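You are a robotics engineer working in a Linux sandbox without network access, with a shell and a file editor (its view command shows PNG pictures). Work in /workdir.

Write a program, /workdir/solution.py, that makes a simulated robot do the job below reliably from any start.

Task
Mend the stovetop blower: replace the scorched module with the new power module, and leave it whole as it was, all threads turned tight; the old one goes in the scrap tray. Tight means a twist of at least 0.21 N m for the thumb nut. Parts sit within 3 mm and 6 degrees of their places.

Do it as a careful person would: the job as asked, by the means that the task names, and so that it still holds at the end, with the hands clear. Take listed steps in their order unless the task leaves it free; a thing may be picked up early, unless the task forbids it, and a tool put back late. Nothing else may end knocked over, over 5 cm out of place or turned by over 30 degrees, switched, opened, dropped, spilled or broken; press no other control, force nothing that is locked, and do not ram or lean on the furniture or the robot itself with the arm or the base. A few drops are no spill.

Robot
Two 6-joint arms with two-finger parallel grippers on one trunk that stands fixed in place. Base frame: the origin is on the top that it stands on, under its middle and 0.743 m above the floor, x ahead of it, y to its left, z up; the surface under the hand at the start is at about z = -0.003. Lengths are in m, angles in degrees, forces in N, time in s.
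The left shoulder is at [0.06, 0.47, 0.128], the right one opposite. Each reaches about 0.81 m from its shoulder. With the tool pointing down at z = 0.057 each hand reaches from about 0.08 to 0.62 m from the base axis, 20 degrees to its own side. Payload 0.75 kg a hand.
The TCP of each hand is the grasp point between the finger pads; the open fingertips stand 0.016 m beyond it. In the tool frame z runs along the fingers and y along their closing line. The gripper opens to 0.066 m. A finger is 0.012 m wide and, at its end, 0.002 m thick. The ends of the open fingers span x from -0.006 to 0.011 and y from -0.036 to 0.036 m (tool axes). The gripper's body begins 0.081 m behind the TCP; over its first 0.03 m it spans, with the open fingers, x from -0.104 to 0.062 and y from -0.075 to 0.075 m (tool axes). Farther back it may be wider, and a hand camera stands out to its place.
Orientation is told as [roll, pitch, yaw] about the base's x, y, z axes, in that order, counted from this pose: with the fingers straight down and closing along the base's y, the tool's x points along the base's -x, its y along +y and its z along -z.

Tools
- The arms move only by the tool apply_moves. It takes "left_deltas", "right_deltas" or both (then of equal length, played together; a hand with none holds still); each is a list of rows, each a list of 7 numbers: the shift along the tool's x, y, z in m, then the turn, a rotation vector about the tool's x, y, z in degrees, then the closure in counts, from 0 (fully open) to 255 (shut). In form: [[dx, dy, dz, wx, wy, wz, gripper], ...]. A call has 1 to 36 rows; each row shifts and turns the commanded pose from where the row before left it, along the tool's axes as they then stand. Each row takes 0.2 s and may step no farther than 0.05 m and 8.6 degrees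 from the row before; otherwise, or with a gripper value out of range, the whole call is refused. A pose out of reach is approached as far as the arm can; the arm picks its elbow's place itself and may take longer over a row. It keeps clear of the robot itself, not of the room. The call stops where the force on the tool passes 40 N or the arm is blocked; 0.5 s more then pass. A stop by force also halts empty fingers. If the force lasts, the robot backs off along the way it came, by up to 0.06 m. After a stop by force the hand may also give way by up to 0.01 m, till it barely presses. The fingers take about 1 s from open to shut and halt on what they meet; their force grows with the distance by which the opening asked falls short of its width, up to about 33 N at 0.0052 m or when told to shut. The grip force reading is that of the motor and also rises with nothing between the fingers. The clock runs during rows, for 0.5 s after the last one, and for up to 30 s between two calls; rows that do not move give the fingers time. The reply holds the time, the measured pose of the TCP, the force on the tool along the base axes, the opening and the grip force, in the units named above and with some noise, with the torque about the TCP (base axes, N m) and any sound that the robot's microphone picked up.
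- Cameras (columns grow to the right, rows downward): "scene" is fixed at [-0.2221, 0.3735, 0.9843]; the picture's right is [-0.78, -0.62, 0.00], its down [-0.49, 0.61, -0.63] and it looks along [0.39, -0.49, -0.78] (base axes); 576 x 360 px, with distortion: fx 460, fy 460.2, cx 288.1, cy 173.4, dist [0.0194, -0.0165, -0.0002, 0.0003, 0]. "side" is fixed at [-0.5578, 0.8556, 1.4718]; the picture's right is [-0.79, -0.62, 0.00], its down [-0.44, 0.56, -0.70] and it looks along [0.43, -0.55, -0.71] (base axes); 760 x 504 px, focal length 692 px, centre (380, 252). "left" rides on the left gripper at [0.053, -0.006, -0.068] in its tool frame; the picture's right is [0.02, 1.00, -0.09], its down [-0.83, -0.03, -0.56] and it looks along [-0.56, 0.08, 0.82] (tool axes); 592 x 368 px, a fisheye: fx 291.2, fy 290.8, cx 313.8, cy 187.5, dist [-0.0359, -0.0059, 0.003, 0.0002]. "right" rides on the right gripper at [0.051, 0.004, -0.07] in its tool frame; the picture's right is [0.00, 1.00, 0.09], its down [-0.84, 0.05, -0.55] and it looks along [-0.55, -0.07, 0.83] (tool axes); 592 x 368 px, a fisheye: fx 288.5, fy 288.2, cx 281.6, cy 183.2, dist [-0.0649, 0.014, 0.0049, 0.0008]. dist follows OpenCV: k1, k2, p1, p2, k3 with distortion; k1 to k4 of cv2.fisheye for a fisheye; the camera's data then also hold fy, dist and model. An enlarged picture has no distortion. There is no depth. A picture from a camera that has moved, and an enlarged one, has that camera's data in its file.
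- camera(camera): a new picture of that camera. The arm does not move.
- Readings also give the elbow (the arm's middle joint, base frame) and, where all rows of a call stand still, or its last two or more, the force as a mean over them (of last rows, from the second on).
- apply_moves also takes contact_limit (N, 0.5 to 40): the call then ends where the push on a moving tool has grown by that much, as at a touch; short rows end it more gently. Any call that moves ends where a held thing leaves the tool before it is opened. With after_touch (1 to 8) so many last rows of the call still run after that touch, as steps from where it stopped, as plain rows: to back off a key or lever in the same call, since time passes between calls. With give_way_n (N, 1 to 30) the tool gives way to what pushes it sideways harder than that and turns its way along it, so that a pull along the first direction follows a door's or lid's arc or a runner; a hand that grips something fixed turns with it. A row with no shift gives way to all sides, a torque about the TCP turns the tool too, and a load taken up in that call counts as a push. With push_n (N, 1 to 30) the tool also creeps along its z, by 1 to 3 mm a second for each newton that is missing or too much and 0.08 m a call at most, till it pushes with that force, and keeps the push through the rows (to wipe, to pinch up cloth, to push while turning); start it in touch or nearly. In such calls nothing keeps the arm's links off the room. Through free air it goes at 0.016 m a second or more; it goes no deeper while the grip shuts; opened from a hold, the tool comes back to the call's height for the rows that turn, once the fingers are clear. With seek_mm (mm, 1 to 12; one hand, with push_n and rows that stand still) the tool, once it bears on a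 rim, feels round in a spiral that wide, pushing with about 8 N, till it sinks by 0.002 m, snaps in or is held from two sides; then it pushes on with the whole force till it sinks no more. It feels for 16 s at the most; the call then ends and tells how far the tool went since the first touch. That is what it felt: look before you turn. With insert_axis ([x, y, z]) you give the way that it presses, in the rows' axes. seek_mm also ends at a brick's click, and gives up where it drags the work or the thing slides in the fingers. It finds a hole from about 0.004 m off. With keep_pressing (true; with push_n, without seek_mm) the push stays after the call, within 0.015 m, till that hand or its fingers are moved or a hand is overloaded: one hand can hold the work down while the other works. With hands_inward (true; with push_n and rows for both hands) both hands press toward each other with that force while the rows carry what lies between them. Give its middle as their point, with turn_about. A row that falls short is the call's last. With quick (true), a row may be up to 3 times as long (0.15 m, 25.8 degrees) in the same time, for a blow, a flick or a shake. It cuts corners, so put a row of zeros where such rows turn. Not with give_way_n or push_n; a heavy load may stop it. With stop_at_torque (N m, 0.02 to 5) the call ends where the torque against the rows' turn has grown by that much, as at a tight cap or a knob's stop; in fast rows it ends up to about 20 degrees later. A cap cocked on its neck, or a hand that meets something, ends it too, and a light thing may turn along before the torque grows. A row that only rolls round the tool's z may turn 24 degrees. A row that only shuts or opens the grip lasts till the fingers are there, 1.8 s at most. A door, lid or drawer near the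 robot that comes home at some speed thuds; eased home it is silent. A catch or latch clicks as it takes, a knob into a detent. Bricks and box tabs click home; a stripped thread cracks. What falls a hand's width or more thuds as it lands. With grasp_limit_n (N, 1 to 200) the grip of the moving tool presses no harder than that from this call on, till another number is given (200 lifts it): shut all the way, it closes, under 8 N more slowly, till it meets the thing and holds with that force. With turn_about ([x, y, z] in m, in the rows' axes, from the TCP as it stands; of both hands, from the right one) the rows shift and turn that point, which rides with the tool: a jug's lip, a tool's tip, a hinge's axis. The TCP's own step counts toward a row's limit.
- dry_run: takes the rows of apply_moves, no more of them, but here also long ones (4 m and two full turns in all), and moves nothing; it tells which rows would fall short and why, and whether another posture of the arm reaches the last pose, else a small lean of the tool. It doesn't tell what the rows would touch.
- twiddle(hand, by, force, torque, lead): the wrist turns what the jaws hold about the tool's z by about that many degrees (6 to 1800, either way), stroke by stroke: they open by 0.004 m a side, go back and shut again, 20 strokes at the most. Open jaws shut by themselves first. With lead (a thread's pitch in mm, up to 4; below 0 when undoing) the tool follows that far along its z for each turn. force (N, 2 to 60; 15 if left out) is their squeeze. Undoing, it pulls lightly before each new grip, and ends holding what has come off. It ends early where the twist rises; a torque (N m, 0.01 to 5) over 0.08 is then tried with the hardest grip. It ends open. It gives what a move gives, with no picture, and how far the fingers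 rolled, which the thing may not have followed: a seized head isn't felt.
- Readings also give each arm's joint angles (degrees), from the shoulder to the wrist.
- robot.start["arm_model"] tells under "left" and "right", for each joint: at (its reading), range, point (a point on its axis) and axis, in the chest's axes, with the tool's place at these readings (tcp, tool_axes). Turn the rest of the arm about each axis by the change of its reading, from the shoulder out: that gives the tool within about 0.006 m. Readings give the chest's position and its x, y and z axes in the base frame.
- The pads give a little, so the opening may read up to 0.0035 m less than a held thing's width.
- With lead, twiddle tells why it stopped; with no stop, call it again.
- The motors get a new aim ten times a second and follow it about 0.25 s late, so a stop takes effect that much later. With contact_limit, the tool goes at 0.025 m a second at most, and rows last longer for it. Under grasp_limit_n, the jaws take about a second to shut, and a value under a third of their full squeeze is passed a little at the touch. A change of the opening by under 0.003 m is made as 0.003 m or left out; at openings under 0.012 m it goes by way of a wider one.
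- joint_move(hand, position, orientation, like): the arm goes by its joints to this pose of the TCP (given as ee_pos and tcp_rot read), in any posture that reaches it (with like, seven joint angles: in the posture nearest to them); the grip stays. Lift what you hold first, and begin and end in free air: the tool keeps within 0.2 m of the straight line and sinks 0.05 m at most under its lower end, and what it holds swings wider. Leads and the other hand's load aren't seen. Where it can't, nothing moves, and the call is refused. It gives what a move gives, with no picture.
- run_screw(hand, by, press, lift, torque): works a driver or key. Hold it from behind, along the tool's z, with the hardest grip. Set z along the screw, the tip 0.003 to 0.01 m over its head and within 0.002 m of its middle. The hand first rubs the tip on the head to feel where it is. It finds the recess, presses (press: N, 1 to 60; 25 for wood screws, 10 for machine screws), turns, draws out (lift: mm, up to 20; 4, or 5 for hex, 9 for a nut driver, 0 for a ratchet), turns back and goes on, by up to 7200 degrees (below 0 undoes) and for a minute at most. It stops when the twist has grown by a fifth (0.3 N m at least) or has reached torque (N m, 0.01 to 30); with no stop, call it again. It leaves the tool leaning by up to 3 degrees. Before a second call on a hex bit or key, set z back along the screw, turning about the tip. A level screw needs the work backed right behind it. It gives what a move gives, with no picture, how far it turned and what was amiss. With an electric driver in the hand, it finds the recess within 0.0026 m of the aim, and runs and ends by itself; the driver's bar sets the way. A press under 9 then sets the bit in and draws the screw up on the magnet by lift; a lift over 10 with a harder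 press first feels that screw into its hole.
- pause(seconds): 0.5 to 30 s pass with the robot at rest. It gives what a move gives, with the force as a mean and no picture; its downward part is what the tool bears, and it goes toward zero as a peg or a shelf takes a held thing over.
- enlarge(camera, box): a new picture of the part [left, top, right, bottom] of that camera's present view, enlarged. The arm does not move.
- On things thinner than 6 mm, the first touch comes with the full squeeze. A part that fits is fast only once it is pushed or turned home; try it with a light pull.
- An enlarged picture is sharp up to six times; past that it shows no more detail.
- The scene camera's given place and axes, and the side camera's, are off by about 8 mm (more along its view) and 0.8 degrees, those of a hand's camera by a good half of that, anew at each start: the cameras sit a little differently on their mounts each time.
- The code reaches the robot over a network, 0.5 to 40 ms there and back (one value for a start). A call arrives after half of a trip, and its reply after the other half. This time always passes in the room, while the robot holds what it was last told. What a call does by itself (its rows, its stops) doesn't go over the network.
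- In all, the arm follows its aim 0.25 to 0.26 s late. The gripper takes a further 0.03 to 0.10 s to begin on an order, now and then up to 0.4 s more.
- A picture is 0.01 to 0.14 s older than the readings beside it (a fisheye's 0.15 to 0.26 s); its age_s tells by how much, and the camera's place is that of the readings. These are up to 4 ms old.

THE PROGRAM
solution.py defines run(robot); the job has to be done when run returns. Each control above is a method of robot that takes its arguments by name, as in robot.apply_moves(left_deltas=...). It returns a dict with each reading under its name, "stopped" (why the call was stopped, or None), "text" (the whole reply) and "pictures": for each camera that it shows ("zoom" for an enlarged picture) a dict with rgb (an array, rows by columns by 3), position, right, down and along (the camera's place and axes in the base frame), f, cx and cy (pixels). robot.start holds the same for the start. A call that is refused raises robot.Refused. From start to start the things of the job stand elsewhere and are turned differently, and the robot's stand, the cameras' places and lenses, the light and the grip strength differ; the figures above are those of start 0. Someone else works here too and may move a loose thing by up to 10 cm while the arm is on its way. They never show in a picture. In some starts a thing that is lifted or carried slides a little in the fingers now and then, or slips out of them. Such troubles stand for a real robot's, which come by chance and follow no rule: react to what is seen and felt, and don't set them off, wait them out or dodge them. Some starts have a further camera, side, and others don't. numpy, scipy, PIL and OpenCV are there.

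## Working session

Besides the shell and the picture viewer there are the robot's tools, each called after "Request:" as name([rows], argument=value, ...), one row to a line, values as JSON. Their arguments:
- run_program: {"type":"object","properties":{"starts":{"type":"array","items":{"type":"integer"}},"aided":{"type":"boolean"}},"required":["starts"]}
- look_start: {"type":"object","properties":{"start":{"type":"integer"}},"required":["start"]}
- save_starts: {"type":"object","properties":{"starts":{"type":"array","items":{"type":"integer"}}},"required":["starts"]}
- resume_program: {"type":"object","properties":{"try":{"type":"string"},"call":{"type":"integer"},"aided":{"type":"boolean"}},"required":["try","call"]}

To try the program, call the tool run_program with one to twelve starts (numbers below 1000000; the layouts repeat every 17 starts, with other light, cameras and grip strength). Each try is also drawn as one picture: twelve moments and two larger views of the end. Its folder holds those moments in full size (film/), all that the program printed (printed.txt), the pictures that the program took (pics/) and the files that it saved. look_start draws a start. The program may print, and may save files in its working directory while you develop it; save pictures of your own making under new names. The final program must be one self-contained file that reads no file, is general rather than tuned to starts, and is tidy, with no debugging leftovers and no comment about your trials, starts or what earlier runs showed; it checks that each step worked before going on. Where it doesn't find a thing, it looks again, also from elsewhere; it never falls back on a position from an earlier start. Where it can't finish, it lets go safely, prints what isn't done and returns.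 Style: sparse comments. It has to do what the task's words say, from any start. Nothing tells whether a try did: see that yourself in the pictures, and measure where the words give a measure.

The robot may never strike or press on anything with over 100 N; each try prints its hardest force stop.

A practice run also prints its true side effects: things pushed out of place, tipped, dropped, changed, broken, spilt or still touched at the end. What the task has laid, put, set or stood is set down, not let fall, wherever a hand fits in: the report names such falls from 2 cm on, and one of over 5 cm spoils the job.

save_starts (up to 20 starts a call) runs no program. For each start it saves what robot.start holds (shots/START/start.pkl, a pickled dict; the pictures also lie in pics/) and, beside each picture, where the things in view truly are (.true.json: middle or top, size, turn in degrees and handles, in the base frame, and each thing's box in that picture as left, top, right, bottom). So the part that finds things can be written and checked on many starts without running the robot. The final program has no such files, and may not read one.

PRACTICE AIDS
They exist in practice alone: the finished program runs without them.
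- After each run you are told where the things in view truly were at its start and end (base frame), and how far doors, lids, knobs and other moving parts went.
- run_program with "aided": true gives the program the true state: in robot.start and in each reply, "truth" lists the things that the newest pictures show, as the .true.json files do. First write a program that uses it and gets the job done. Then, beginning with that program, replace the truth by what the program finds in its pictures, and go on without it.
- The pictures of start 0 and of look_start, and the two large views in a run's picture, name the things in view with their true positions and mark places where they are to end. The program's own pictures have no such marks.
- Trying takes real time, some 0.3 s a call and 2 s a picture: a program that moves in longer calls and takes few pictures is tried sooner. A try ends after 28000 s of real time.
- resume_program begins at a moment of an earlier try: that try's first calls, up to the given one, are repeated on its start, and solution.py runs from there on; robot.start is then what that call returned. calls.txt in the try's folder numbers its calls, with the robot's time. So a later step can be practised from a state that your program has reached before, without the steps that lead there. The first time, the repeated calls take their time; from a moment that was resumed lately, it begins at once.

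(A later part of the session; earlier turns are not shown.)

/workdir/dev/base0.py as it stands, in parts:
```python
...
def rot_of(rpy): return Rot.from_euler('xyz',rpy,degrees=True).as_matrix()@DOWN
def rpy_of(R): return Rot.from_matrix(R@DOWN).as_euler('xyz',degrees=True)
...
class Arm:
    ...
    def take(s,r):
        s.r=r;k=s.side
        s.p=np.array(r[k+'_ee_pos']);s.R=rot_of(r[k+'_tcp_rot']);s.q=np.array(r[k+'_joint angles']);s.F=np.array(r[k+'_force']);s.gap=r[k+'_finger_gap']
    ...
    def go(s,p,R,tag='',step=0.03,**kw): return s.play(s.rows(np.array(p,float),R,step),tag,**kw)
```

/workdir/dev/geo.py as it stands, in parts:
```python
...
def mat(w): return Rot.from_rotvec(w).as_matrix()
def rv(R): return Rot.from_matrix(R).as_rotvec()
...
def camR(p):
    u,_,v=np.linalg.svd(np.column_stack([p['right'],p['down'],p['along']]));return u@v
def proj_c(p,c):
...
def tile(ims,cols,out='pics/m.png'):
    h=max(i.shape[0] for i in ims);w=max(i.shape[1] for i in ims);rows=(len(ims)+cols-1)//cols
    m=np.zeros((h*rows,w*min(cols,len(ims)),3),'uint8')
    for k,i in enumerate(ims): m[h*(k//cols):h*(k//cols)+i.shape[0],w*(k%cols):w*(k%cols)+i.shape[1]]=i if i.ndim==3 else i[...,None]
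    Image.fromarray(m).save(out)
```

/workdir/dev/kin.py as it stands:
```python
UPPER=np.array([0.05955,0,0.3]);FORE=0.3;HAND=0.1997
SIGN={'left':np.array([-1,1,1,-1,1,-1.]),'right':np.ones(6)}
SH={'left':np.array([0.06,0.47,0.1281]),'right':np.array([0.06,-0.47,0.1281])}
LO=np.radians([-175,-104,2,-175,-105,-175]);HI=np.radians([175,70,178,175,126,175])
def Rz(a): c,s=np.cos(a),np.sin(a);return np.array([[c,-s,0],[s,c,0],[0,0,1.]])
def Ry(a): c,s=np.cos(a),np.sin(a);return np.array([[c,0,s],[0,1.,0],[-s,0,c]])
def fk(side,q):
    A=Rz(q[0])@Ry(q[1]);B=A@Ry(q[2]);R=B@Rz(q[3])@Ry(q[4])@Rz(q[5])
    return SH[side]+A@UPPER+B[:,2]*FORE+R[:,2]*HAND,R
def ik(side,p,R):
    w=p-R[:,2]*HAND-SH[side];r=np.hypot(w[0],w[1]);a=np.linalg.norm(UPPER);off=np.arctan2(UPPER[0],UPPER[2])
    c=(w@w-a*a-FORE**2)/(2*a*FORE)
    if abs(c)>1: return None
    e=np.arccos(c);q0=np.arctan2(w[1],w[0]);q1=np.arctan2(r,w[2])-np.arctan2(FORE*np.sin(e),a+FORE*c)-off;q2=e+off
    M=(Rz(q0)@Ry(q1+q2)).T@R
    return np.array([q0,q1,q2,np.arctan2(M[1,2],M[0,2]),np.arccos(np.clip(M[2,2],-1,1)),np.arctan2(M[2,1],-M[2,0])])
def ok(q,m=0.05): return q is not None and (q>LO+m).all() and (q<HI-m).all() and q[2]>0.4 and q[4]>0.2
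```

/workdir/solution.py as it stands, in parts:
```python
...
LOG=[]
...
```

View /workdir/pics/m.png

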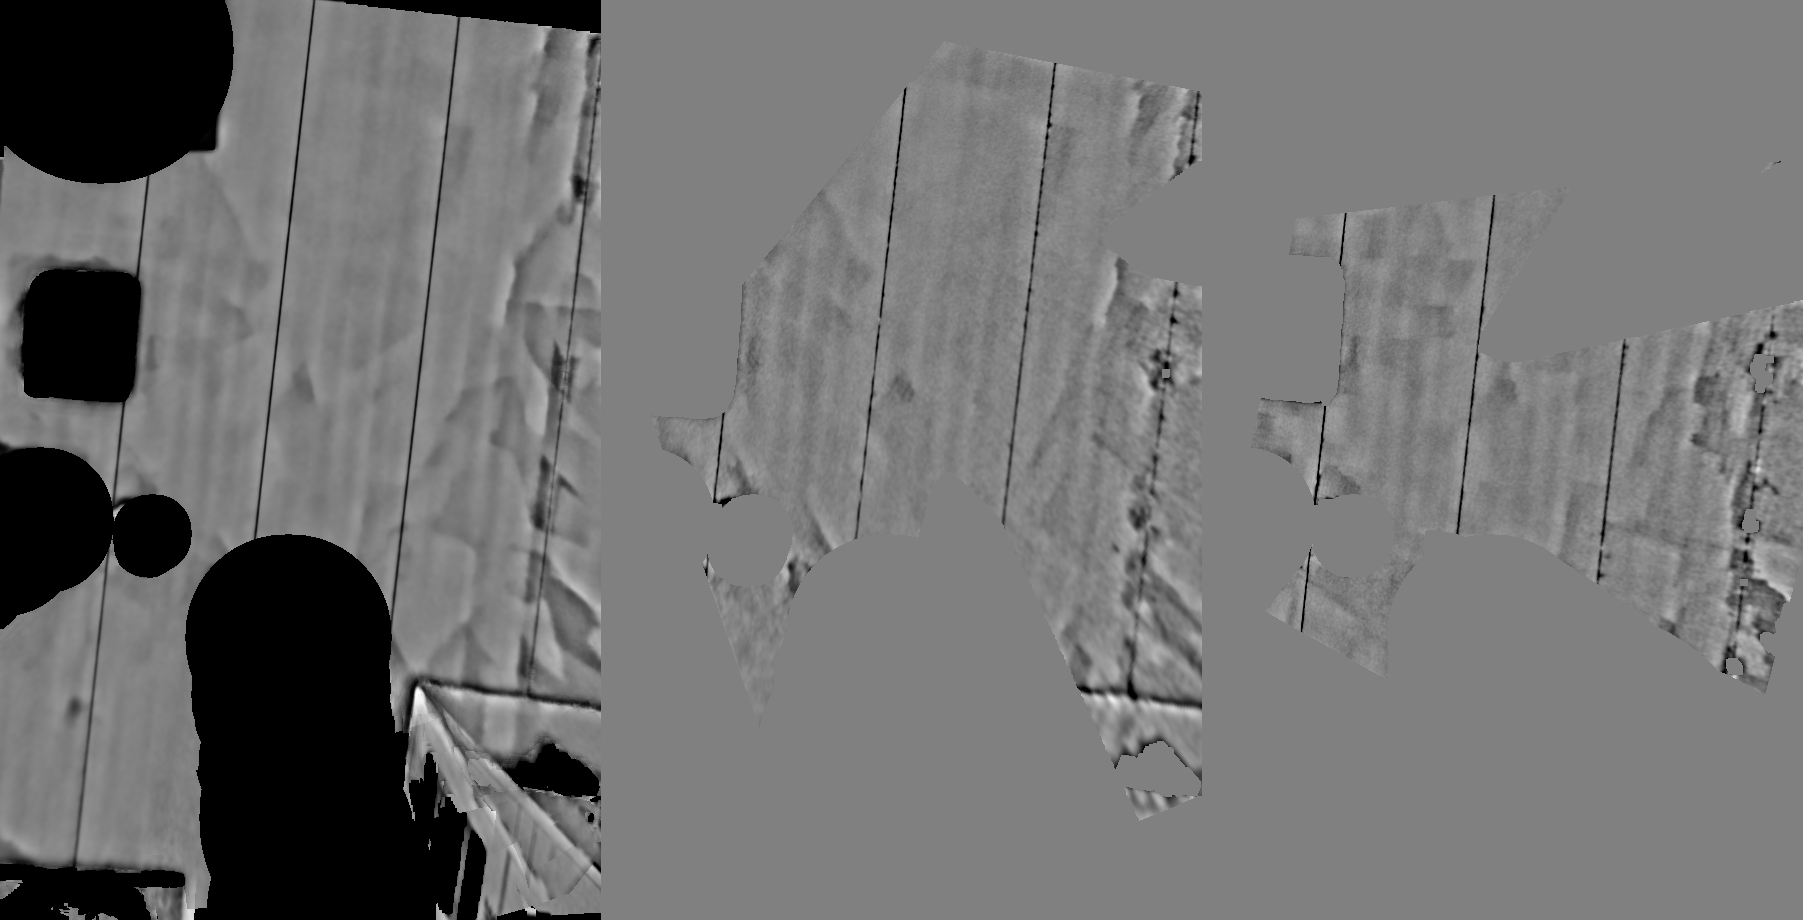

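```bash
cd /workdir; cat > dev/errfit.py <<'E'
from geo import *
import sys
from scipy.optimize import least_squares
exec(open('dev/kin.py').read())
side='right'
pos,Rs,C,P,pos0,R0=pickle.load(open('runs/006_start3/sfm.pkl','rb'))
N=len(P)
Rc=Rot.from_matrix([p['R'].T@r for p,r in zip(P,R0)]).mean().as_matrix();pc=np.mean([p['R'].T@(c-p['p']) for p,c in zip(P,pos0)],0)
print(pc,np.std([p['R'].T@(c-p['p']) for p,c in zip(P,pos0)],0))
Q=np.array([ik(side,p['p'],r@Rc.T) for p,r in zip(P,R0)]);Qr=np.radians([p['q'][[0,1,3,4,5,6]] for p in P])*SIGN[side]
QC=np.array([ik(side,p['cp'],p['cR']) for p in P])
print('ik-vs-read',np.degrees(Q-Qr).mean(0).round(3),np.degrees(Q-Qr).std(0).round(3))
dq=np.diff(Q,axis=0,prepend=Q[:1])
for j in range(6):
    e=np.degrees(Q-QC)[:,j];print(j,'lag +',np.percentile(e[dq[:,j]>0.03],[10,50,90]).round(2),' -',np.percentile(e[dq[:,j]<-0.03],[10,50,90]).round(2))
print('raw pos err',((pos-pos0)*1000).mean(0),((pos-pos0)*1000).std(0))
ew=np.degrees(rv(Rs@R0.transpose(0,2,1)));print('rot world',ew.mean(0),ew.std(0))
et=np.array([p['R'].T@e for p,e in zip(P,ew)]);print('rot tool',et.mean(0),et.std(0))
def grav(q):
    A=Rz(q[0])@Ry(q[1]);B=A@Ry(q[2]);Cc=B@Rz(q[3]);R=Cc@Ry(q[4])@Rz(q[5])
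    e=A@UPPER;w=e+B[:,2]*FORE;h=w+R[:,2]*0.09
    g=np.array([0,0,-9.8]);t=lambda pts,o,ax:sum(m*np.cross(x-o,g) for m,x in pts)@ax
    return np.array([0,t([(0.8,e*0.7),(0.7,(e+w)/2),(0.9,h)],0*e,A[:,1]),t([(0.7,(e+w)/2),(0.9,h)],e,A[:,1]),t([(0.9,h)],w,B[:,2]),t([(0.9,h)],w,Cc[:,1]),0])
T=np.array([grav(q) for q in Q])
def fit(name,feats):
    F=np.stack(feats,-1) if feats else np.zeros((N,6,0))
    def res(x,raw=False):
        d=F@np.ones(0) if not feats else (F*x[13:].reshape(6,-1)).sum(-1);o=[];rr=[]
        for i in range(N):
            p,R=fk(side,Q[i]+d[i]);p=p+R@(pc+x[:3]);R=R@mat(x[3:6])@Rc
            p=SH[side]+mat(x[9:12])@(p-SH[side])*(1+x[12])+x[6:9];R=mat(x[9:12])@R
            o.append(np.r_[(pos[i]-p)*1000,np.degrees(rv(Rs[i]@R.T))])
        o=np.array(o)
        return o if raw else np.r_[(o*[1,0.5,1,4,8,8]).ravel(),x/0.1]
    r=least_squares(res,np.zeros(13+6*len(feats)),loss='soft_l1');x=r.x;o=res(x,True)
    print(name,'mad',(1.48*np.median(abs(o),0)).round(2),'\n cam',(x[:3]*1000).round(1),np.degrees(x[3:6]).round(2),'base',(x[6:9]*1000).round(1),np.degrees(x[9:12]).round(2),x[12].round(4))
    print(np.degrees(x[13:].reshape(6,-1).T).round(2))
    return o
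one=np.ones((N,6))
fit('none',[]);fit('off',[one]);fit('off+g',[one,T]);fit('off+g+dir',[one,T,np.sign(dq)]);fit('off+g+sg',[one,T,np.tanh(T/0.05)]);o=fit('all',[one,T,np.tanh(T/0.05),np.sign(dq),Q-Q.mean(0)])
E
time python3 dev/errfit.py
```

```text
[ 0.05621491  0.00570057 -0.07184201] [0.00013771 0.00016766 0.00016418]
ik-vs-read [-0.04   0.009  0.006  0.1   -0.018 -0.007] [0.044 0.054 0.064 0.045 0.063 0.047]
0 lag + [-0.01  0.22  0.47]  - [0.3  0.48 0.76]
1 lag + [-0.34 -0.05  0.18]  - [0.98 1.51 2.  ]
2 lag + [-0.49 -0.25 -0.01]  - [0.36 0.73 1.11]
3 lag + [-1.05 -0.84 -0.55]  - [-0.72 -0.52 -0.31]
4 lag + [-0.4  -0.07  0.32]  - [0.03 0.28 0.65]
5 lag + [-0.32 -0.01  0.35]  - [0.17 0.51 0.8 ]
raw pos err [-0.         -0.         -0.07193141] [5.37814558 4.13348568 1.91469118]
rot world [-1.25302352  0.10644201 -0.48609597] [0.65594639 0.8129879  0.40379463]
rot tool [-0.60893042  0.68672846  0.65232413] [1.12061344 0.72577662 0.14665286]
none mad [0.63 0.95 1.44 0.22 0.38 0.26] 
 cam [-7.1 -0.6  4.5] [-0.34  0.17  3.24] base [ 14.1 -16.    9.9] [-1.25 -0.06  2.57] 0.0052
[]
off mad [0.48 0.78 0.43 0.13 0.1  0.09] 
 cam [-7.2 -2.2  3.7] [-0.07  0.13  1.55] base [ 14.  -13.1   3.1] [-0.35 -0.18  1.27] 0.0097
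[[ 1.27  0.12 -0.14 -0.14  1.22  1.55]]
off+g mad [0.46 0.77 0.37 0.12 0.11 0.09] 
 cam [-7.2 -2.2  4.3] [-0.06  0.15  1.55] base [ 14.  -13.1   3.7] [-0.24 -0.23  1.27] 0.0095
[[ 1.27  0.24 -0.58 -0.15  1.22  1.55]
 [-0.    0.    0.12  0.26  0.11  0.  ]]
off+g+dir mad [0.48 0.81 0.38 0.12 0.1  0.09] 
 cam [-7.2 -2.2  4.3] [-0.07  0.16  1.55] base [ 14.  -13.1   3.7] [-0.24 -0.23  1.27] 0.0096
[[ 1.27  0.24 -0.63 -0.15  1.21  1.55]
 [ 0.    0.    0.13  0.29  0.04  0.  ]
 [ 0.   -0.01 -0.01  0.02 -0.03 -0.  ]]
off+g+sg mad [0.46 0.79 0.37 0.13 0.11 0.09] 
 cam [-7.2 -2.2  4.3] [-0.06  0.15  1.55] base [ 14.  -13.1   3.7] [-0.24 -0.23  1.27] 0.0095
[[ 1.27  0.12 -0.29 -0.15  1.22  1.55]
 [ 0.    0.    0.12  0.24  0.01  0.  ]
 [-0.    0.12 -0.29  0.01  0.02  0.  ]]
all mad [0.56 0.79 0.39 0.12 0.1  0.06] 
 cam [-7.4 -2.1  3.7] [-0.07  0.15  1.55] base [ 13.5 -14.1   3.5] [-0.25 -0.22  1.26] 0.0127
[[ 1.26 -0.04 -0.13 -0.17  1.04  1.54]
 [ 0.    0.07  0.07  0.47 -0.25 -0.  ]
 [-0.   -0.04 -0.13 -0.    0.02 -0.  ]
 [ 0.01 -0.01 -0.01  0.02 -0.02 -0.01]
 [-0.24 -0.58 -0.14  0.16 -0.15  0.03]]
real	0m18.258s
user	0m24.368s
sys	0m0.046s
```

```bash
cd /workdir
cat > dev/nut0.py <<'E'
def flat(pic,pos,R,c,half,res):
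    g=np.arange(-half,half,res);X=np.stack([*np.meshgrid(c[0]+g,c[1]+g),np.full((len(g),len(g)),c[2])],-1)
    C=(X-pos)@R;uv=proj_c(pic,C).astype('f4');uv[C[...,2]<0.01]=-9
    return cv2.remap(pic['rgb'],uv[...,0],uv[...,1],cv2.INTER_LINEAR).astype('f4'),X,uv
def orient(im):
    L=np.log(cv2.GaussianBlur(im,(0,0),1.0)+20);gy,gx=np.gradient(L,axis=(0,1))
    a=(gx*gx-gy*gy).sum(-1);b=(2*gx*gy).sum(-1);m=(gx*gx+gy*gy).sum(-1)+0.03**2
    return a/m,b/m
def ringscore(o,r):
    n=int(r+3);y,x=np.mgrid[-n:n+1,-n:n+1];d=np.hypot(x,y)+1e-6;w=np.exp(-(d-r)**2/2);w/=w.sum()
    return cv2.filter2D(o[0],-1,w*(x*x-y*y)/d**2)+cv2.filter2D(o[1],-1,w*2*x*y/d**2)
def ringmean(v,r0,r1):
    n=int(r1+1);y,x=np.mgrid[-n:n+1,-n:n+1];d=np.hypot(x,y);w=((d>=r0)&(d<=r1)).astype('f4')
    return cv2.filter2D(v,-1,w/w.sum())
def nuts(pic,pos,R,c,half=0.11):
    res=0.0005
    im,X,uv=flat(pic,pos,R,c,half,res);o=orient(im);b=cv2.GaussianBlur(im,(0,0),1)
    brass=np.clip(((b[...,0]+b[...,1])/2-b[...,2])/(b.max(-1)+15)*5-0.3,0,1)*(b[...,1]>0.5*b[...,0])
    outer=np.max([ringscore(o,r/res) for r in np.arange(0.0105,0.0156,0.0005)],0)
    inner=np.max([ringscore(o,r/res) for r in (0.0027,0.0032,0.0037)],0)
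    sc=np.clip(cv2.dilate(outer,np.ones((3,3))),0,1)*np.clip(inner,0,1)*ringmean(brass.astype('f4'),9,21)**2
    yy,xx=np.nonzero((sc==cv2.dilate(sc,np.ones((21,21))))&(sc>0.03));k=np.argsort(-sc[yy,xx])[:4]
    out=[]
    for y,x in zip(yy[k],xx[k]):
        w=sc[y-1:y+2,x-1:x+2];w=(w-w.min())[...,None];w=w/w.sum()
        out.append((sc[y,x],(X[y-1:y+2,x-1:x+2]*w).sum((0,1)),(uv[y-1:y+2,x-1:x+2]*w).sum((0,1))))
    return out
E
cat > dev/t.py <<'E'
from geo import *
exec(open('dev/nut0.py').read())
P=pickle.load(open('runs/005_start3/pics.pkl','rb'))[:30]
for p in P:
    c=p['pic'];print(p['tag'],[(round(float(s),2),*map(int,(X[:2]*1000))) for s,X,uv in nuts(c,c['position'],camR(c),[0.248,0.117,0.155])])
E
python3 dev/t.py
```

```text
(0, 0) [(0.56, 229, 76), (0.38, 261, 179), (0.15, 206, 147), (0.11, 213, 140)]
(0, 0) [(0.69, 229, 77), (0.52, 261, 180), (0.16, 202, 144), (0.11, 210, 149)]
(-45, 0) [(0.79, 268, 172), (0.45, 236, 66), (0.11, 229, 71), (0.1, 216, 133)]
(-45, 0) [(0.69, 268, 172), (0.67, 237, 67), (0.12, 230, 75), (0.11, 206, 133)]
(-90, 0) [(0.69, 269, 161), (0.35, 237, 53), (0.2, 209, 120), (0.19, 204, 125)]
(-90, 0) [(0.54, 269, 160), (0.42, 237, 53), (0.15, 204, 116), (0.14, 211, 120)]
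(-90, 20) [(0.75, 268, 167), (0.63, 235, 63), (0.14, 214, 124), (0.09, 199, 130)]
(-90, 20) [(0.69, 269, 167), (0.57, 235, 63), (0.09, 214, 124), (0.08, 212, 131)]
(-90, -20) [(0.51, 239, 36), (0.47, 274, 148), (0.21, 272, 163), (0.17, 238, 53)]
(-90, -20) [(0.66, 239, 34), (0.33, 275, 148), (0.13, 213, 97), (0.11, 236, 47)]
(-90, -30) [(0.37, 277, 137), (0.13, 216, 60), (0.1, 276, 150), (0.1, 270, 168)]
(-90, -30) [(0.62, 278, 136), (0.12, 215, 27), (0.1, 206, 78), (0.1, 196, 28)]
(-90, -45) [(0.03, 230, 183)]
(-90, -45) [(0.07, 277, 180), (0.05, 274, 191), (0.04, 231, 186), (0.03, 216, 10)]
(-60, -30) [(0.04, 211, 224), (0.03, 235, 224), (0.03, 212, 149)]
(-60, -30) [(0.05, 213, 221), (0.04, 207, 220), (0.03, 266, 35), (0.03, 286, 196)]
(-30, -20) [(0.05, 188, 205), (0.04, 195, 153), (0.04, 325, 11), (0.04, 286, 72)]
(-30, -20) [(0.08, 295, 71), (0.07, 317, 87), (0.06, 311, 85), (0.04, 150, 183)]
(-60, -20) [(0.27, 279, 165), (0.27, 249, 50), (0.25, 254, 42), (0.11, 213, 142)]
(-60, -20) [(0.44, 251, 49), (0.32, 280, 164), (0.17, 232, 85), (0.11, 243, 73)]
(-120, -20) [(0.7, 258, 132), (0.16, 274, 157), (0.06, 177, 71), (0.06, 150, 11)]Traceback (most recent call last):
  File "/workdir/dev/t.py", line 5, in <module>
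    c=p['pic'];print(p['tag'],[(round(float(s),2),*map(int,(X[:2]*1000))) for s,X,uv in nuts(c,c['position'],camR(c),[0.248,0.117,0.155])])
                                                                                        ~~~~^^^^^^^^^^^^^^^^^^^^^^^^^^^^^^^^^^^^^^^^^^^^^
  File "<string>", line 25, in nuts
    return umr_minimum(a, axis, None, out, keepdims, initial, where)
ValueError: zero-size array to reduction operation minimum which has no identity
```

```bash
cd /workdir; cat dev/base0.py dev/kin.py > solution.py; cat >> solution.py <<'E'
import os,time
def run(robot):
    np.set_printoptions(suppress=True,linewidth=200)
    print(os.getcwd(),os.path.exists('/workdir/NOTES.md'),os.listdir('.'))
    side='left';a=Arm(robot,side)
    def Q(): return ik(side,a.p,a.R)
    def jm(q):
        p,R=fk(side,q);l=np.degrees(q*SIGN[side])
        r=robot.joint_move(hand=side,position=p.tolist(),orientation=rpy_of(R).tolist(),like=[l[0],l[1],0,*l[2:]]);a.take(r);a.cp=p;a.cR=R
        print('jm',r['clock'],np.degrees(Q()-q).round(2),((a.p-p)*1000).round(1),r['stopped']);return r
    def mv(qs,tag):
        rows=[]
        for q in qs: rows+=a.rows(*fk(side,q),n=1)
        r=robot.apply_moves(left_deltas=rows);a.take(r)
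        print(tag,r['clock'],np.degrees(Q()-qs[-1]).round(2),((a.p-a.cp)*1000).round(1),a.F)
    q0=ik(side,np.array([0.2,0.25,0.2]),rot_of([0,0,-60]))
    r=jm(q0);print([k for k in r if 'left' not in k and 'right' not in k])
    mv([q0]*3,'still');mv([q0]*10,'still')
    jm(q0);jm(q0+0.01);jm(q0+0.02);jm(q0+0.03);jm(q0)
    for base in (q0,ik(side,np.array([0.12,0.05,0.1]),rot_of([0,0,-60]))):
        jm(base)
        for sg in (1,-1):
            for k in (2,3,4): mv([base+sg*k*0.01]*2,f'ramp{sg}')
        db=np.radians([0.2,0.7,0.45,0.2,0.25,0.3])
        for rep in (1,2,1,2):
            mv([base+0.03*(-1)**rep]*2,'off')
            n=32//rep
            mv([base+db*(-1)**i*(1.6-1.2*i/n) for i in range(n) for _ in range(rep)]+[base]*2,f'dither{rep}')
    q0=ik(side,np.array([0.15,0.27,0.05]),rot_of([0,0,-60]));jm(q0)
    for lim in (3,6):
        r=a.go([0.15,0.27,-0.02],a.cR,'touch',step=0.003,contact_limit=lim);p1=a.p.copy()
        a.cp=a.p.copy();a.cR=a.R.copy();a.go(a.cp,a.cR,'still')
        a.go(a.cp+[0,0,0.03],a.cR,'up')
    t=time.time()
    for i in range(5): r=robot.pause(seconds=0.5);print(r['left_ee_pos'],r['left_tcp_rot'],r['left_elbow'],r['left_joint angles'],r['left_force'],r['left_moment'])
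    print(time.time()-t)
E
```

```text
(no output)
```

Request:
run_program(starts=[3], aided=true)

```text
start 3: the program crashed; ended at 12 s after 13 calls; force stops 0; side effects: none; picture: runs/007_start3/film.png
truly, at the start (base frame, m): blower foot middle [0.248, 0.117, 0.078], turned -110.0 degrees; power module middle [0.112, 0.013, 0.0], turned 177.0 degrees; copper plate middle [0.248, 0.117, 0.095], turned -110.0 degrees; heat sink middle [0.248, 0.117, 0.119], turned -110.0 degrees; motor bracket middle [0.235, 0.122, 0.161], turned -110.0 degrees; propeller middle [0.205, 0.133, 0.167], turned -110.0 degrees; thumb nut middle [0.266, 0.168, 0.157], turned 0.0 degrees; thumb nut middle [0.229, 0.067, 0.156], turned -110.0 degrees; scorched module middle [0.248, 0.117, 0.084], turned -110.0 degrees; scrap top [0.051, -0.173, -0.002], turned -88.0 degrees; leaflet middle [0.466, 0.385, 0.132], turned -84.0 degrees
truly, at the end (base frame, m): blower foot middle [0.248, 0.117, 0.078], turned -110.0 degrees; power module middle [0.112, 0.013, 0.0], turned 177.0 degrees; copper plate middle [0.248, 0.117, 0.095], turned -110.0 degrees; heat sink middle [0.248, 0.117, 0.119], turned -110.0 degrees; motor bracket middle [0.235, 0.122, 0.161], turned -110.0 degrees; propeller middle [0.205, 0.133, 0.167], turned -110.0 degrees; thumb nut middle [0.266, 0.168, 0.157], turned 0.0 degrees; thumb nut middle [0.229, 0.067, 0.156], turned -110.0 degrees; scorched module middle [0.248, 0.117, 0.084], turned -110.0 degrees; scrap top [0.051, -0.173, -0.002], turned -88.0 degrees; leaflet middle [0.466, 0.385, 0.132], turned -84.0 degrees
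/workdir/runs/007_start3 True ['.link', 'solution.py', 'printed.txt', 'pics']
jm 1.4 [-0.05  1.49 -0.3   0.15  0.41 -0.57] [ 1.1 -1.2 -5.2] None
['stopped', 'text', 'clock', 'chest position', 'chest axes', 'truth', 'pictures']
still 2.5 [-0.11  1.42 -0.17  0.16  0.34 -0.52] [ 0.7 -1.  -5.6] [ 4.7 -7.   4.1]
still 5.0 [-0.11  1.42 -0.17  0.16  0.34 -0.52] [ 0.7 -1.  -5.6] [ 4.9 -6.6  3.6]
jm 5.7 [-0.11  1.42 -0.17  0.16  0.34 -0.52] [ 0.7 -1.  -5.6] None
jm 6.5 [-0.2   0.87  0.05 -0.15 -0.26 -0.14] [-0.3 -2.2 -4.2] None
jm 7.2 [-0.05  0.22  0.05 -0.23 -0.35 -0.14] [-0.2 -1.6 -1.3] None
jm 8.0 [-0.06 -0.09 -0.07 -0.27 -0.28 -0.2 ] [-0.3 -1.7  0.6] None
jm 8.7 [0.09 1.44 0.88 0.32 0.17 0.16] [ -0.1   3.  -11. ] None
jm 9.4 [-0.07  1.34  0.79  0.3   0.16 -0.  ] [ -0.6   2.3 -10.1] None
ramp1 10.4 [ 0.19  0.2  -0.01 -0.3  -0.18  0.31] [ 0.3 -0.8 -0.9] [ 0.7 -1.7  0.6]
ramp1 11.3 [-0.24 -0.14  0.1  -0.06 -0.32 -0.19] [-0.7 -1.2  0. ] [-0.8  0.3  2. ]
ramp1 12.2 [-0.31 -0.25  0.21 -0.16 -0.48 -0.29] [-1.3 -1.5 -0.1] [-0.4 -1.1  2.5]
Traceback (most recent call last):
  File "solution.py", line 69, in run
    for k in (2,3,4): mv([base+sg*k*0.01]*2,f'ramp{sg}')
                      ~~^^^^^^^^^^^^^^^^^^^^^^^^^^^^^^^^
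  File "solution.py", line 60, in mv
    r=robot.apply_moves(left_deltas=rows);a.take(r)
Refused: row 1 steps farther than a row can; nothing moved
```

```bash
cd /workdir; head -42 runs/007*/printed.txt | cut -c1-200
```

```text
/workdir/runs/007_start3 True ['.link', 'solution.py', 'printed.txt', 'pics']
jm 1.4 [-0.05  1.49 -0.3   0.15  0.41 -0.57] [ 1.1 -1.2 -5.2] None
['stopped', 'text', 'clock', 'chest position', 'chest axes', 'truth', 'pictures']
still 2.5 [-0.11  1.42 -0.17  0.16  0.34 -0.52] [ 0.7 -1.  -5.6] [ 4.7 -7.   4.1]
still 5.0 [-0.11  1.42 -0.17  0.16  0.34 -0.52] [ 0.7 -1.  -5.6] [ 4.9 -6.6  3.6]
jm 5.7 [-0.11  1.42 -0.17  0.16  0.34 -0.52] [ 0.7 -1.  -5.6] None
jm 6.5 [-0.2   0.87  0.05 -0.15 -0.26 -0.14] [-0.3 -2.2 -4.2] None
jm 7.2 [-0.05  0.22  0.05 -0.23 -0.35 -0.14] [-0.2 -1.6 -1.3] None
jm 8.0 [-0.06 -0.09 -0.07 -0.27 -0.28 -0.2 ] [-0.3 -1.7  0.6] None
jm 8.7 [0.09 1.44 0.88 0.32 0.17 0.16] [ -0.1   3.  -11. ] None
jm 9.4 [-0.07  1.34  0.79  0.3   0.16 -0.  ] [ -0.6   2.3 -10.1] None
ramp1 10.4 [ 0.19  0.2  -0.01 -0.3  -0.18  0.31] [ 0.3 -0.8 -0.9] [ 0.7 -1.7  0.6]
ramp1 11.3 [-0.24 -0.14  0.1  -0.06 -0.32 -0.19] [-0.7 -1.2  0. ] [-0.8  0.3  2. ]
ramp1 12.2 [-0.31 -0.25  0.21 -0.16 -0.48 -0.29] [-1.3 -1.5 -0.1] [-0.4 -1.1  2.5]
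Traceback (most recent call last):
  File "solution.py", line 69, in run
    for k in (2,3,4): mv([base+sg*k*0.01]*2,f'ramp{sg}')
                      ~~^^^^^^^^^^^^^^^^^^^^^^^^^^^^^^^^
  File "solution.py", line 60, in mv
    r=robot.apply_moves(left_deltas=rows);a.take(r)
Refused: row 1 steps farther than a row can; nothing moved
```

```bash
cd /workdir; python3 - <<'E'
s=open('solution.py').read()
s=s.replace("""        for sg in (1,-1):
            for k in (2,3,4): mv([base+sg*k*0.01]*2,f'ramp{sg}')
""","""        for k in [*range(0,20),*range(20,-10,-1),*range(-10,8)]: mv([base+k*0.003]*2,'')
        jm(base)
""").replace("        print(tag,r['clock'],np.degrees(Q()-qs","        LOG.append((tag,qs[-1],Q(),a.q,r['left_elbow'],a.F,r['left_moment']));pickle.dump(LOG,open('log.pkl','wb'))\n        if tag:print(tag,r['clock'],np.degrees(Q()-qs").replace("[0.2,0.7,0.45,0.2,0.25,0.3]","[0.2,0.85,0.45,0.25,0.3,0.3]").replace("0.03*(-1)**rep","0.02*(-1)**rep").replace("db*(-1)**i*","db*[1,1,-1,1,1,1]*(-1)**i*")
open('solution.py','w').write(s)
E
```

```text
(no output)
```

Request:
run_program(starts=[3], aided=true)

```text
start 3: the program ran to its end; ended at 221 s after 176 calls; force stops 0; side effects: the hand isn't clear of sf prop; picture: runs/008_start3/film.png
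truly, at the start (base frame, m): blower foot middle [0.248, 0.117, 0.078], turned -110.0 degrees; power module middle [0.112, 0.013, 0.0], turned 177.0 degrees; copper plate middle [0.248, 0.117, 0.095], turned -110.0 degrees; heat sink middle [0.248, 0.117, 0.119], turned -110.0 degrees; motor bracket middle [0.235, 0.122, 0.161], turned -110.0 degrees; propeller middle [0.205, 0.133, 0.167], turned -110.0 degrees; thumb nut middle [0.266, 0.168, 0.157], turned 0.0 degrees; thumb nut middle [0.229, 0.067, 0.156], turned -110.0 degrees; scorched module middle [0.248, 0.117, 0.084], turned -110.0 degrees; scrap top [0.051, -0.173, -0.002], turned -88.0 degrees; leaflet middle [0.466, 0.385, 0.132], turned -84.0 degrees
truly, at the end (base frame, m): blower foot middle [0.252, 0.118, 0.078], turned -150.0 degrees; power module middle [0.112, 0.013, 0.0], turned 177.0 degrees; copper plate middle [0.252, 0.118, 0.095], turned -150.0 degrees; heat sink middle [0.252, 0.118, 0.119], turned -150.0 degrees; motor bracket middle [0.246, 0.131, 0.161], turned -151.0 degrees; propeller middle [0.23, 0.159, 0.167], turned -151.0 degrees; thumb nut middle [0.298, 0.145, 0.157], turned -39.0 degrees; thumb nut middle [0.205, 0.091, 0.156], turned -150.0 degrees; scorched module middle [0.252, 0.119, 0.084], turned -150.0 degrees; scrap top [0.051, -0.173, -0.002], turned -88.0 degrees; leaflet middle [0.466, 0.385, 0.132], turned -84.0 degrees
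 0.02  0.25] [-0.2  2.7 -9.6] [ 0.5 -3.2  0.7]
off 181.1 [-0.13  0.15  0.02 -0.16 -0.38  0.07] [-1.3 -1.3 -1.3] [-0.5 -1.2  2.9]
dither2 188.5 [ 0.01  1.06  0.46 -0.2   0.01 -0.01] [ -1.    3.  -10.1] [-0.2 -1.9 -0.5]
off 189.4 [ 0.15  2.15  0.75 -0.12  0.25  0.49] [  0.1   5.7 -20.1] [ 1.1 -2.9 -3.8]
dither1 196.7 [-0.03  0.98  0.5   0.03  0.04 -0.23] [-0.6  3.3 -9.7] [ 0.6  2.6 -0.8]
off 197.7 [-0.17  0.04  0.02 -0.31 -0.21 -0.11] [-2.1 -0.9 -0.5] [-0.3 -1.6  2.7]
dither2 205.0 [ 0.08  1.18  0.37  0.1   0.1  -0.04] [  0.5   3.1 -10.5] [ 1.2 -8.2  0.8]
jm 206.7 [-0.36  1.38 -0.18  0.33  0.14 -0.36] [-0.9  0.9 -4.5] None
touch t 207.9 cmd [150. 270. -20.] err [-0.6  1.5 62.4] [ 0.7  0.  -0. ] F [-0.3  1.4 -2.9] q [ 66.  -13.3 143.   -0.3  51.    6.1] stopped in row 4 (left hand): the force on the tool changed by as much as was asked; the commanded pose now lies on the row's line, as far along as the tool got
still t 208.7 cmd [149.4 271.5  42.4] err [-0.1  0.1  0. ] [0. 0. 0.] F [-1.7 -0.2 -2.2] q [ 66.  -13.3 143.   -0.3  51.    6.1] 
up t 209.4 cmd [149.4 271.5  72.4] err [-1.3  3.  -5. ] [ 0.8  0.4 -0. ] F [ 0.9 -0.5 -6.6] q [ 66.  -17.  140.4  -0.3  58.1   6.1] 
touch t 214.8 cmd [150. 270. -20.] err [ 1.  -1.8 31.3] [-0.6 -0.1  0.2] F [-0.5  2.5  0.8] q [ 65.8  -7.6 145.4  -0.2  42.2   6.1] stopped in row 25 (left hand): the force on the tool changed by as much as was asked; the commanded pose now lies on the row's line, as far along as the tool got
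still t 215.6 cmd [151.  268.2  11.3] err [0.  0.1 0. ] [0. 0. 0.] F [ 0.8 -2.3 -0.8] q [ 65.8  -7.6 145.4  -0.2  42.2   6.1] 
up t 216.3 cmd [151.  268.2  41.3] err [-2.7  6.4 -6.6] [1.4 0.6 0.1] F [-0.1  0.1 -7.1] q [ 65.8 -12.  143.7  -0.2  49.9   6.2] 
[0.1487, 0.274, 0.0359] [0.3, 1.5, -59.7] [0.058, 0.4741, 0.4342] [65.8, -12.1, 0.0, 143.4, -0.2, 50.2, 6.2] [0.5, -1.2, -8.2] [-0.24, -0.14, 0.01]
[0.1487, 0.274, 0.0359] [0.3, 1.5, -59.7] [0.058, 0.4741, 0.4342] [65.8, -12.1, 0.0, 143.4, -0.2, 50.2, 6.2] [0.5, -0.6, -8.3] [-0.24, -0.12, 0.03]
[0.1487, 0.2739, 0.0359] [0.3, 1.5, -59.7] [0.058, 0.4741, 0.4342] [65.8, -12.1, 0.0, 143.4, -0.2, 50.2, 6.2] [0.6, -0.5, -8.1] [-0.32, -0.11, 0.03]
[0.1487, 0.2739, 0.0359] [0.3, 1.5, -59.7] [0.058, 0.4741, 0.4342] [65.8, -12.1, 0.0, 143.4, -0.2, 50.2, 6.2] [1.0, -0.8, -8.7] [-0.29, -0.18, -0.01]
[0.1487, 0.2739, 0.0359] [0.3, 1.5, -59.7] [0.058, 0.4741, 0.4342] [65.8, -12.1, 0.0, 143.4, -0.2, 50.2, 6.2] [0.0, -0.3, -7.4] [-0.26, -0.11, -0.02]
2.4864466190338135
```

```bash
cd /workdir; sed -n 11,20p runs/008*/printed.txt | cut -c1-200; python3 -c "import matplotlib" ; cat > dev/plot.py <<'E'
import numpy as np,cv2
def plot(series,w=560,h=300,title=''):
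    im=np.full((h,w,3),255,'uint8');A=np.vstack([np.c_[x,y] for x,y in series]);lo=A.min(0);hi=A.max(0)+1e-9
    f=lambda P:np.c_[50+(P[:,0]-lo[0])/(hi[0]-lo[0])*(w-60),h-20-(P[:,1]-lo[1])/(hi[1]-lo[1])*(h-40)].astype(np.int32)
    for t in np.linspace(0,1,5):
        v=lo+t*(hi-lo);u=f(v[None])[0];cv2.line(im,(50,u[1]),(w-10,u[1]),(220,)*3);cv2.putText(im,f'{v[1]:.3g}',(2,u[1]),0,0.4,(0,0,0));cv2.putText(im,f'{v[0]:.3g}',(u[0]-25,h-4),0,0.4,(0,0,0))
    for (x,y),c in zip(series,[(255,0,0),(0,0,255),(0,150,0),(200,0,200),(0,150,150),(150,100,0)]*5):
        P=f(np.c_[x,y]);cv2.polylines(im,[P],False,c,1,cv2.LINE_AA)
        for p in P: cv2.circle(im,tuple(map(int,p)),2,c,-1)
    cv2.putText(im,title,(60,14),0,0.5,(0,0,0));return im
E
cat > dev/t.py <<'E'
from geo import *
from plot import plot
L=[l for l in pickle.load(open('runs/008_start3/log.pkl','rb')) if l[0]=='']
c=np.degrees([l[1] for l in L]);q=np.degrees([l[2] for l in L]);n=len(L)//2
tile([plot([(c[a:a+n,j]-c[a,j],(q-c)[a:a+n,j]) for a in (0,n)],title=str(j)) for j in range(6)],3)
E
python3 dev/t.py
```

```text
jm 9.4 [-0.07  1.34  0.79  0.3   0.16 -0.  ] [ -0.6   2.3 -10.1] None
jm 73.4 [ 0.03  1.03  0.7   0.29  0.37 -0.1 ] [-0.6  3.1 -8.2] None
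off 74.3 [0.02 1.33 0.76 0.12 0.47 0.05] [ -1.    2.7 -10.3] [ 0.8  0.5 -3.3]
dither1 81.7 [-0.    0.58  0.38  0.05  0.04  0.19] [-0.4  0.9 -4.6] [ 0.4  1.6 -1.4]
off 82.6 [-0.28 -0.19  0.08 -0.06 -0.49 -0.19] [-0.6 -1.8  0.3] [-0.6  0.   2.6]
dither2 89.9 [-0.02  0.77  0.14  0.05  0.19  0.07] [-0.1  0.3 -4.2] [ 4.  -6.4  3. ]
off 91.1 [0.39 1.21 0.64 0.11 0.51 0.21] [ 0.5  3.4 -9.1] [ 2.4 -2.  -1.6]
dither1 98.4 [-0.06  0.48  0.41  0.04  0.01  0.14] [-0.7  0.9 -4.3] [ 0.4 -2.1  0.8]
off 99.3 [-0.09 -0.07 -0.24 -0.15 -0.08 -0.08] [-0.1 -1.5  1.5] [-0.9 -1.2  3. ]
dither2 106.6 [ 0.04  0.61  0.31  0.14 -0.13  0.02] [ 0.5  0.4 -4.4] [ 0.6  1.3 -1.6]Traceback (most recent call last):
  File "<string>", line 1, in <module>
    import matplotlib
ModuleNotFoundError: No module named 'matplotlib'
```

View /workdir/pics/m.png

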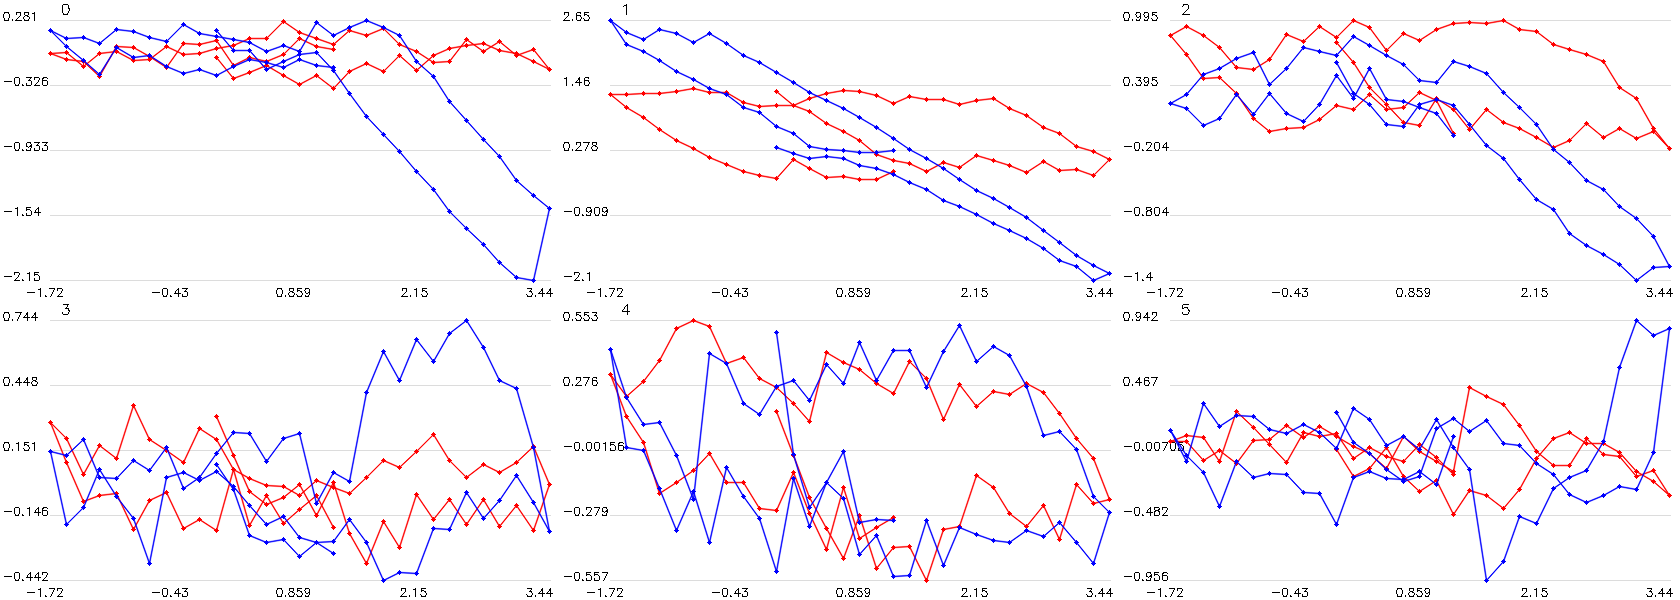

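```bash
cd /workdir
cat dev/base0.py dev/kin.py > solution.py; cat >> solution.py <<'E'
def run(robot):
    np.set_printoptions(suppress=True,linewidth=200)
    side='right';a=Arm(robot,side)
    def Q(): return ik(side,a.p,a.R)
    def jm(q,tag):
        p,R=fk(side,q);l=np.degrees(q*SIGN[side])
        r=robot.joint_move(hand=side,position=p.tolist(),orientation=rpy_of(R).tolist(),like=[l[0],l[1],0,*l[2:]]);a.take(r);a.cp=p;a.cR=R
        LOG.append((tag,q,Q(),a.q,r['right_elbow'],a.F))
    def mv(qs,tag):
        rows=[]
        for q in qs: rows+=a.rows(*fk(side,q),n=1)
        r=robot.apply_moves(right_deltas=rows);a.take(r)
        LOG.append((tag,qs[-1],Q(),a.q,r['right_elbow'],a.F))
    q0=ik(side,np.array([0.28,-0.15,0.17]),rot_of([0,0,60]))
    for tag,st,n in (('a',0.0004,1),('b',0.0004,0),('c',0.0004,4),('d',0.0015,1)):
        jm(q0-0.04,'');jm(q0,'')
        for k in range(1,26):
            if n: mv([q0+st*(k-1+(i+1)/n) for i in range(n)],tag)
            else: jm(q0+st*k,tag)
    pickle.dump(LOG,open('log.pkl','wb'))
E
cat > dev/t.py <<'E'
from geo import *
from plot import plot
LL=pickle.load(open('runs/009_start3/log.pkl','rb'))
S=[]
for t in 'abcd':
    L=[l for l in LL if l[0]==t];S.append(np.degrees([l[2]-l[1] for l in L]));print(t,np.diff(S[-1],axis=0).std(0).round(3),S[-1].std(0).round(3))
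tile([plot([(np.arange(len(s)),s[:,j]) for s in S],title=str(j)) for j in range(6)],3)
E
```

```text
(no output)
```

Request:
run_program(starts=[3])

```text
start 3: the program ran to its end; ended at 96 s after 108 calls; force stops 0; side effects: none; picture: runs/009_start3/film.png
truly, at the start (base frame, m): blower foot middle [0.248, 0.117, 0.078], turned -110.0 degrees; power module middle [0.112, 0.013, 0.0], turned 177.0 degrees; copper plate middle [0.248, 0.117, 0.095], turned -110.0 degrees; heat sink middle [0.248, 0.117, 0.119], turned -110.0 degrees; motor bracket middle [0.235, 0.122, 0.161], turned -110.0 degrees; propeller middle [0.205, 0.133, 0.167], turned -110.0 degrees; thumb nut middle [0.266, 0.168, 0.157], turned 0.0 degrees; thumb nut middle [0.229, 0.067, 0.156], turned -110.0 degrees; scorched module middle [0.248, 0.117, 0.084], turned -110.0 degrees; scrap top [0.051, -0.173, -0.002], turned -88.0 degrees; leaflet middle [0.466, 0.385, 0.132], turned -84.0 degrees
truly, at the end (base frame, m): blower foot middle [0.248, 0.117, 0.078], turned -110.0 degrees; power module middle [0.112, 0.013, 0.0], turned 177.0 degrees; copper plate middle [0.248, 0.117, 0.095], turned -110.0 degrees; heat sink middle [0.248, 0.117, 0.119], turned -110.0 degrees; motor bracket middle [0.235, 0.122, 0.161], turned -110.0 degrees; propeller middle [0.205, 0.133, 0.167], turned -110.0 degrees; thumb nut middle [0.266, 0.168, 0.157], turned 0.0 degrees; thumb nut middle [0.229, 0.067, 0.156], turned -110.0 degrees; scorched module middle [0.248, 0.117, 0.084], turned -110.0 degrees; scrap top [0.051, -0.173, -0.002], turned -88.0 degrees; scrap tray middle [0.051, -0.173, 0.006], turned -88.0 degrees; leaflet middle [0.466, 0.385, 0.132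], turned -84.0 degrees
```

```bash
cd /workdir; python3 dev/t.py
```

```text
a [0.048 0.079 0.07  0.083 0.073 0.043] [0.07  0.163 0.111 0.083 0.09  0.084]
b [0.058 0.051 0.076 0.099 0.107 0.126] [0.062 0.065 0.077 0.104 0.146 0.138]
c [0.065 0.087 0.048 0.117 0.081 0.108] [0.154 0.324 0.159 0.141 0.109 0.255]
d [0.075 0.111 0.111 0.144 0.144 0.151] [0.055 0.104 0.132 0.093 0.124 0.144]
```

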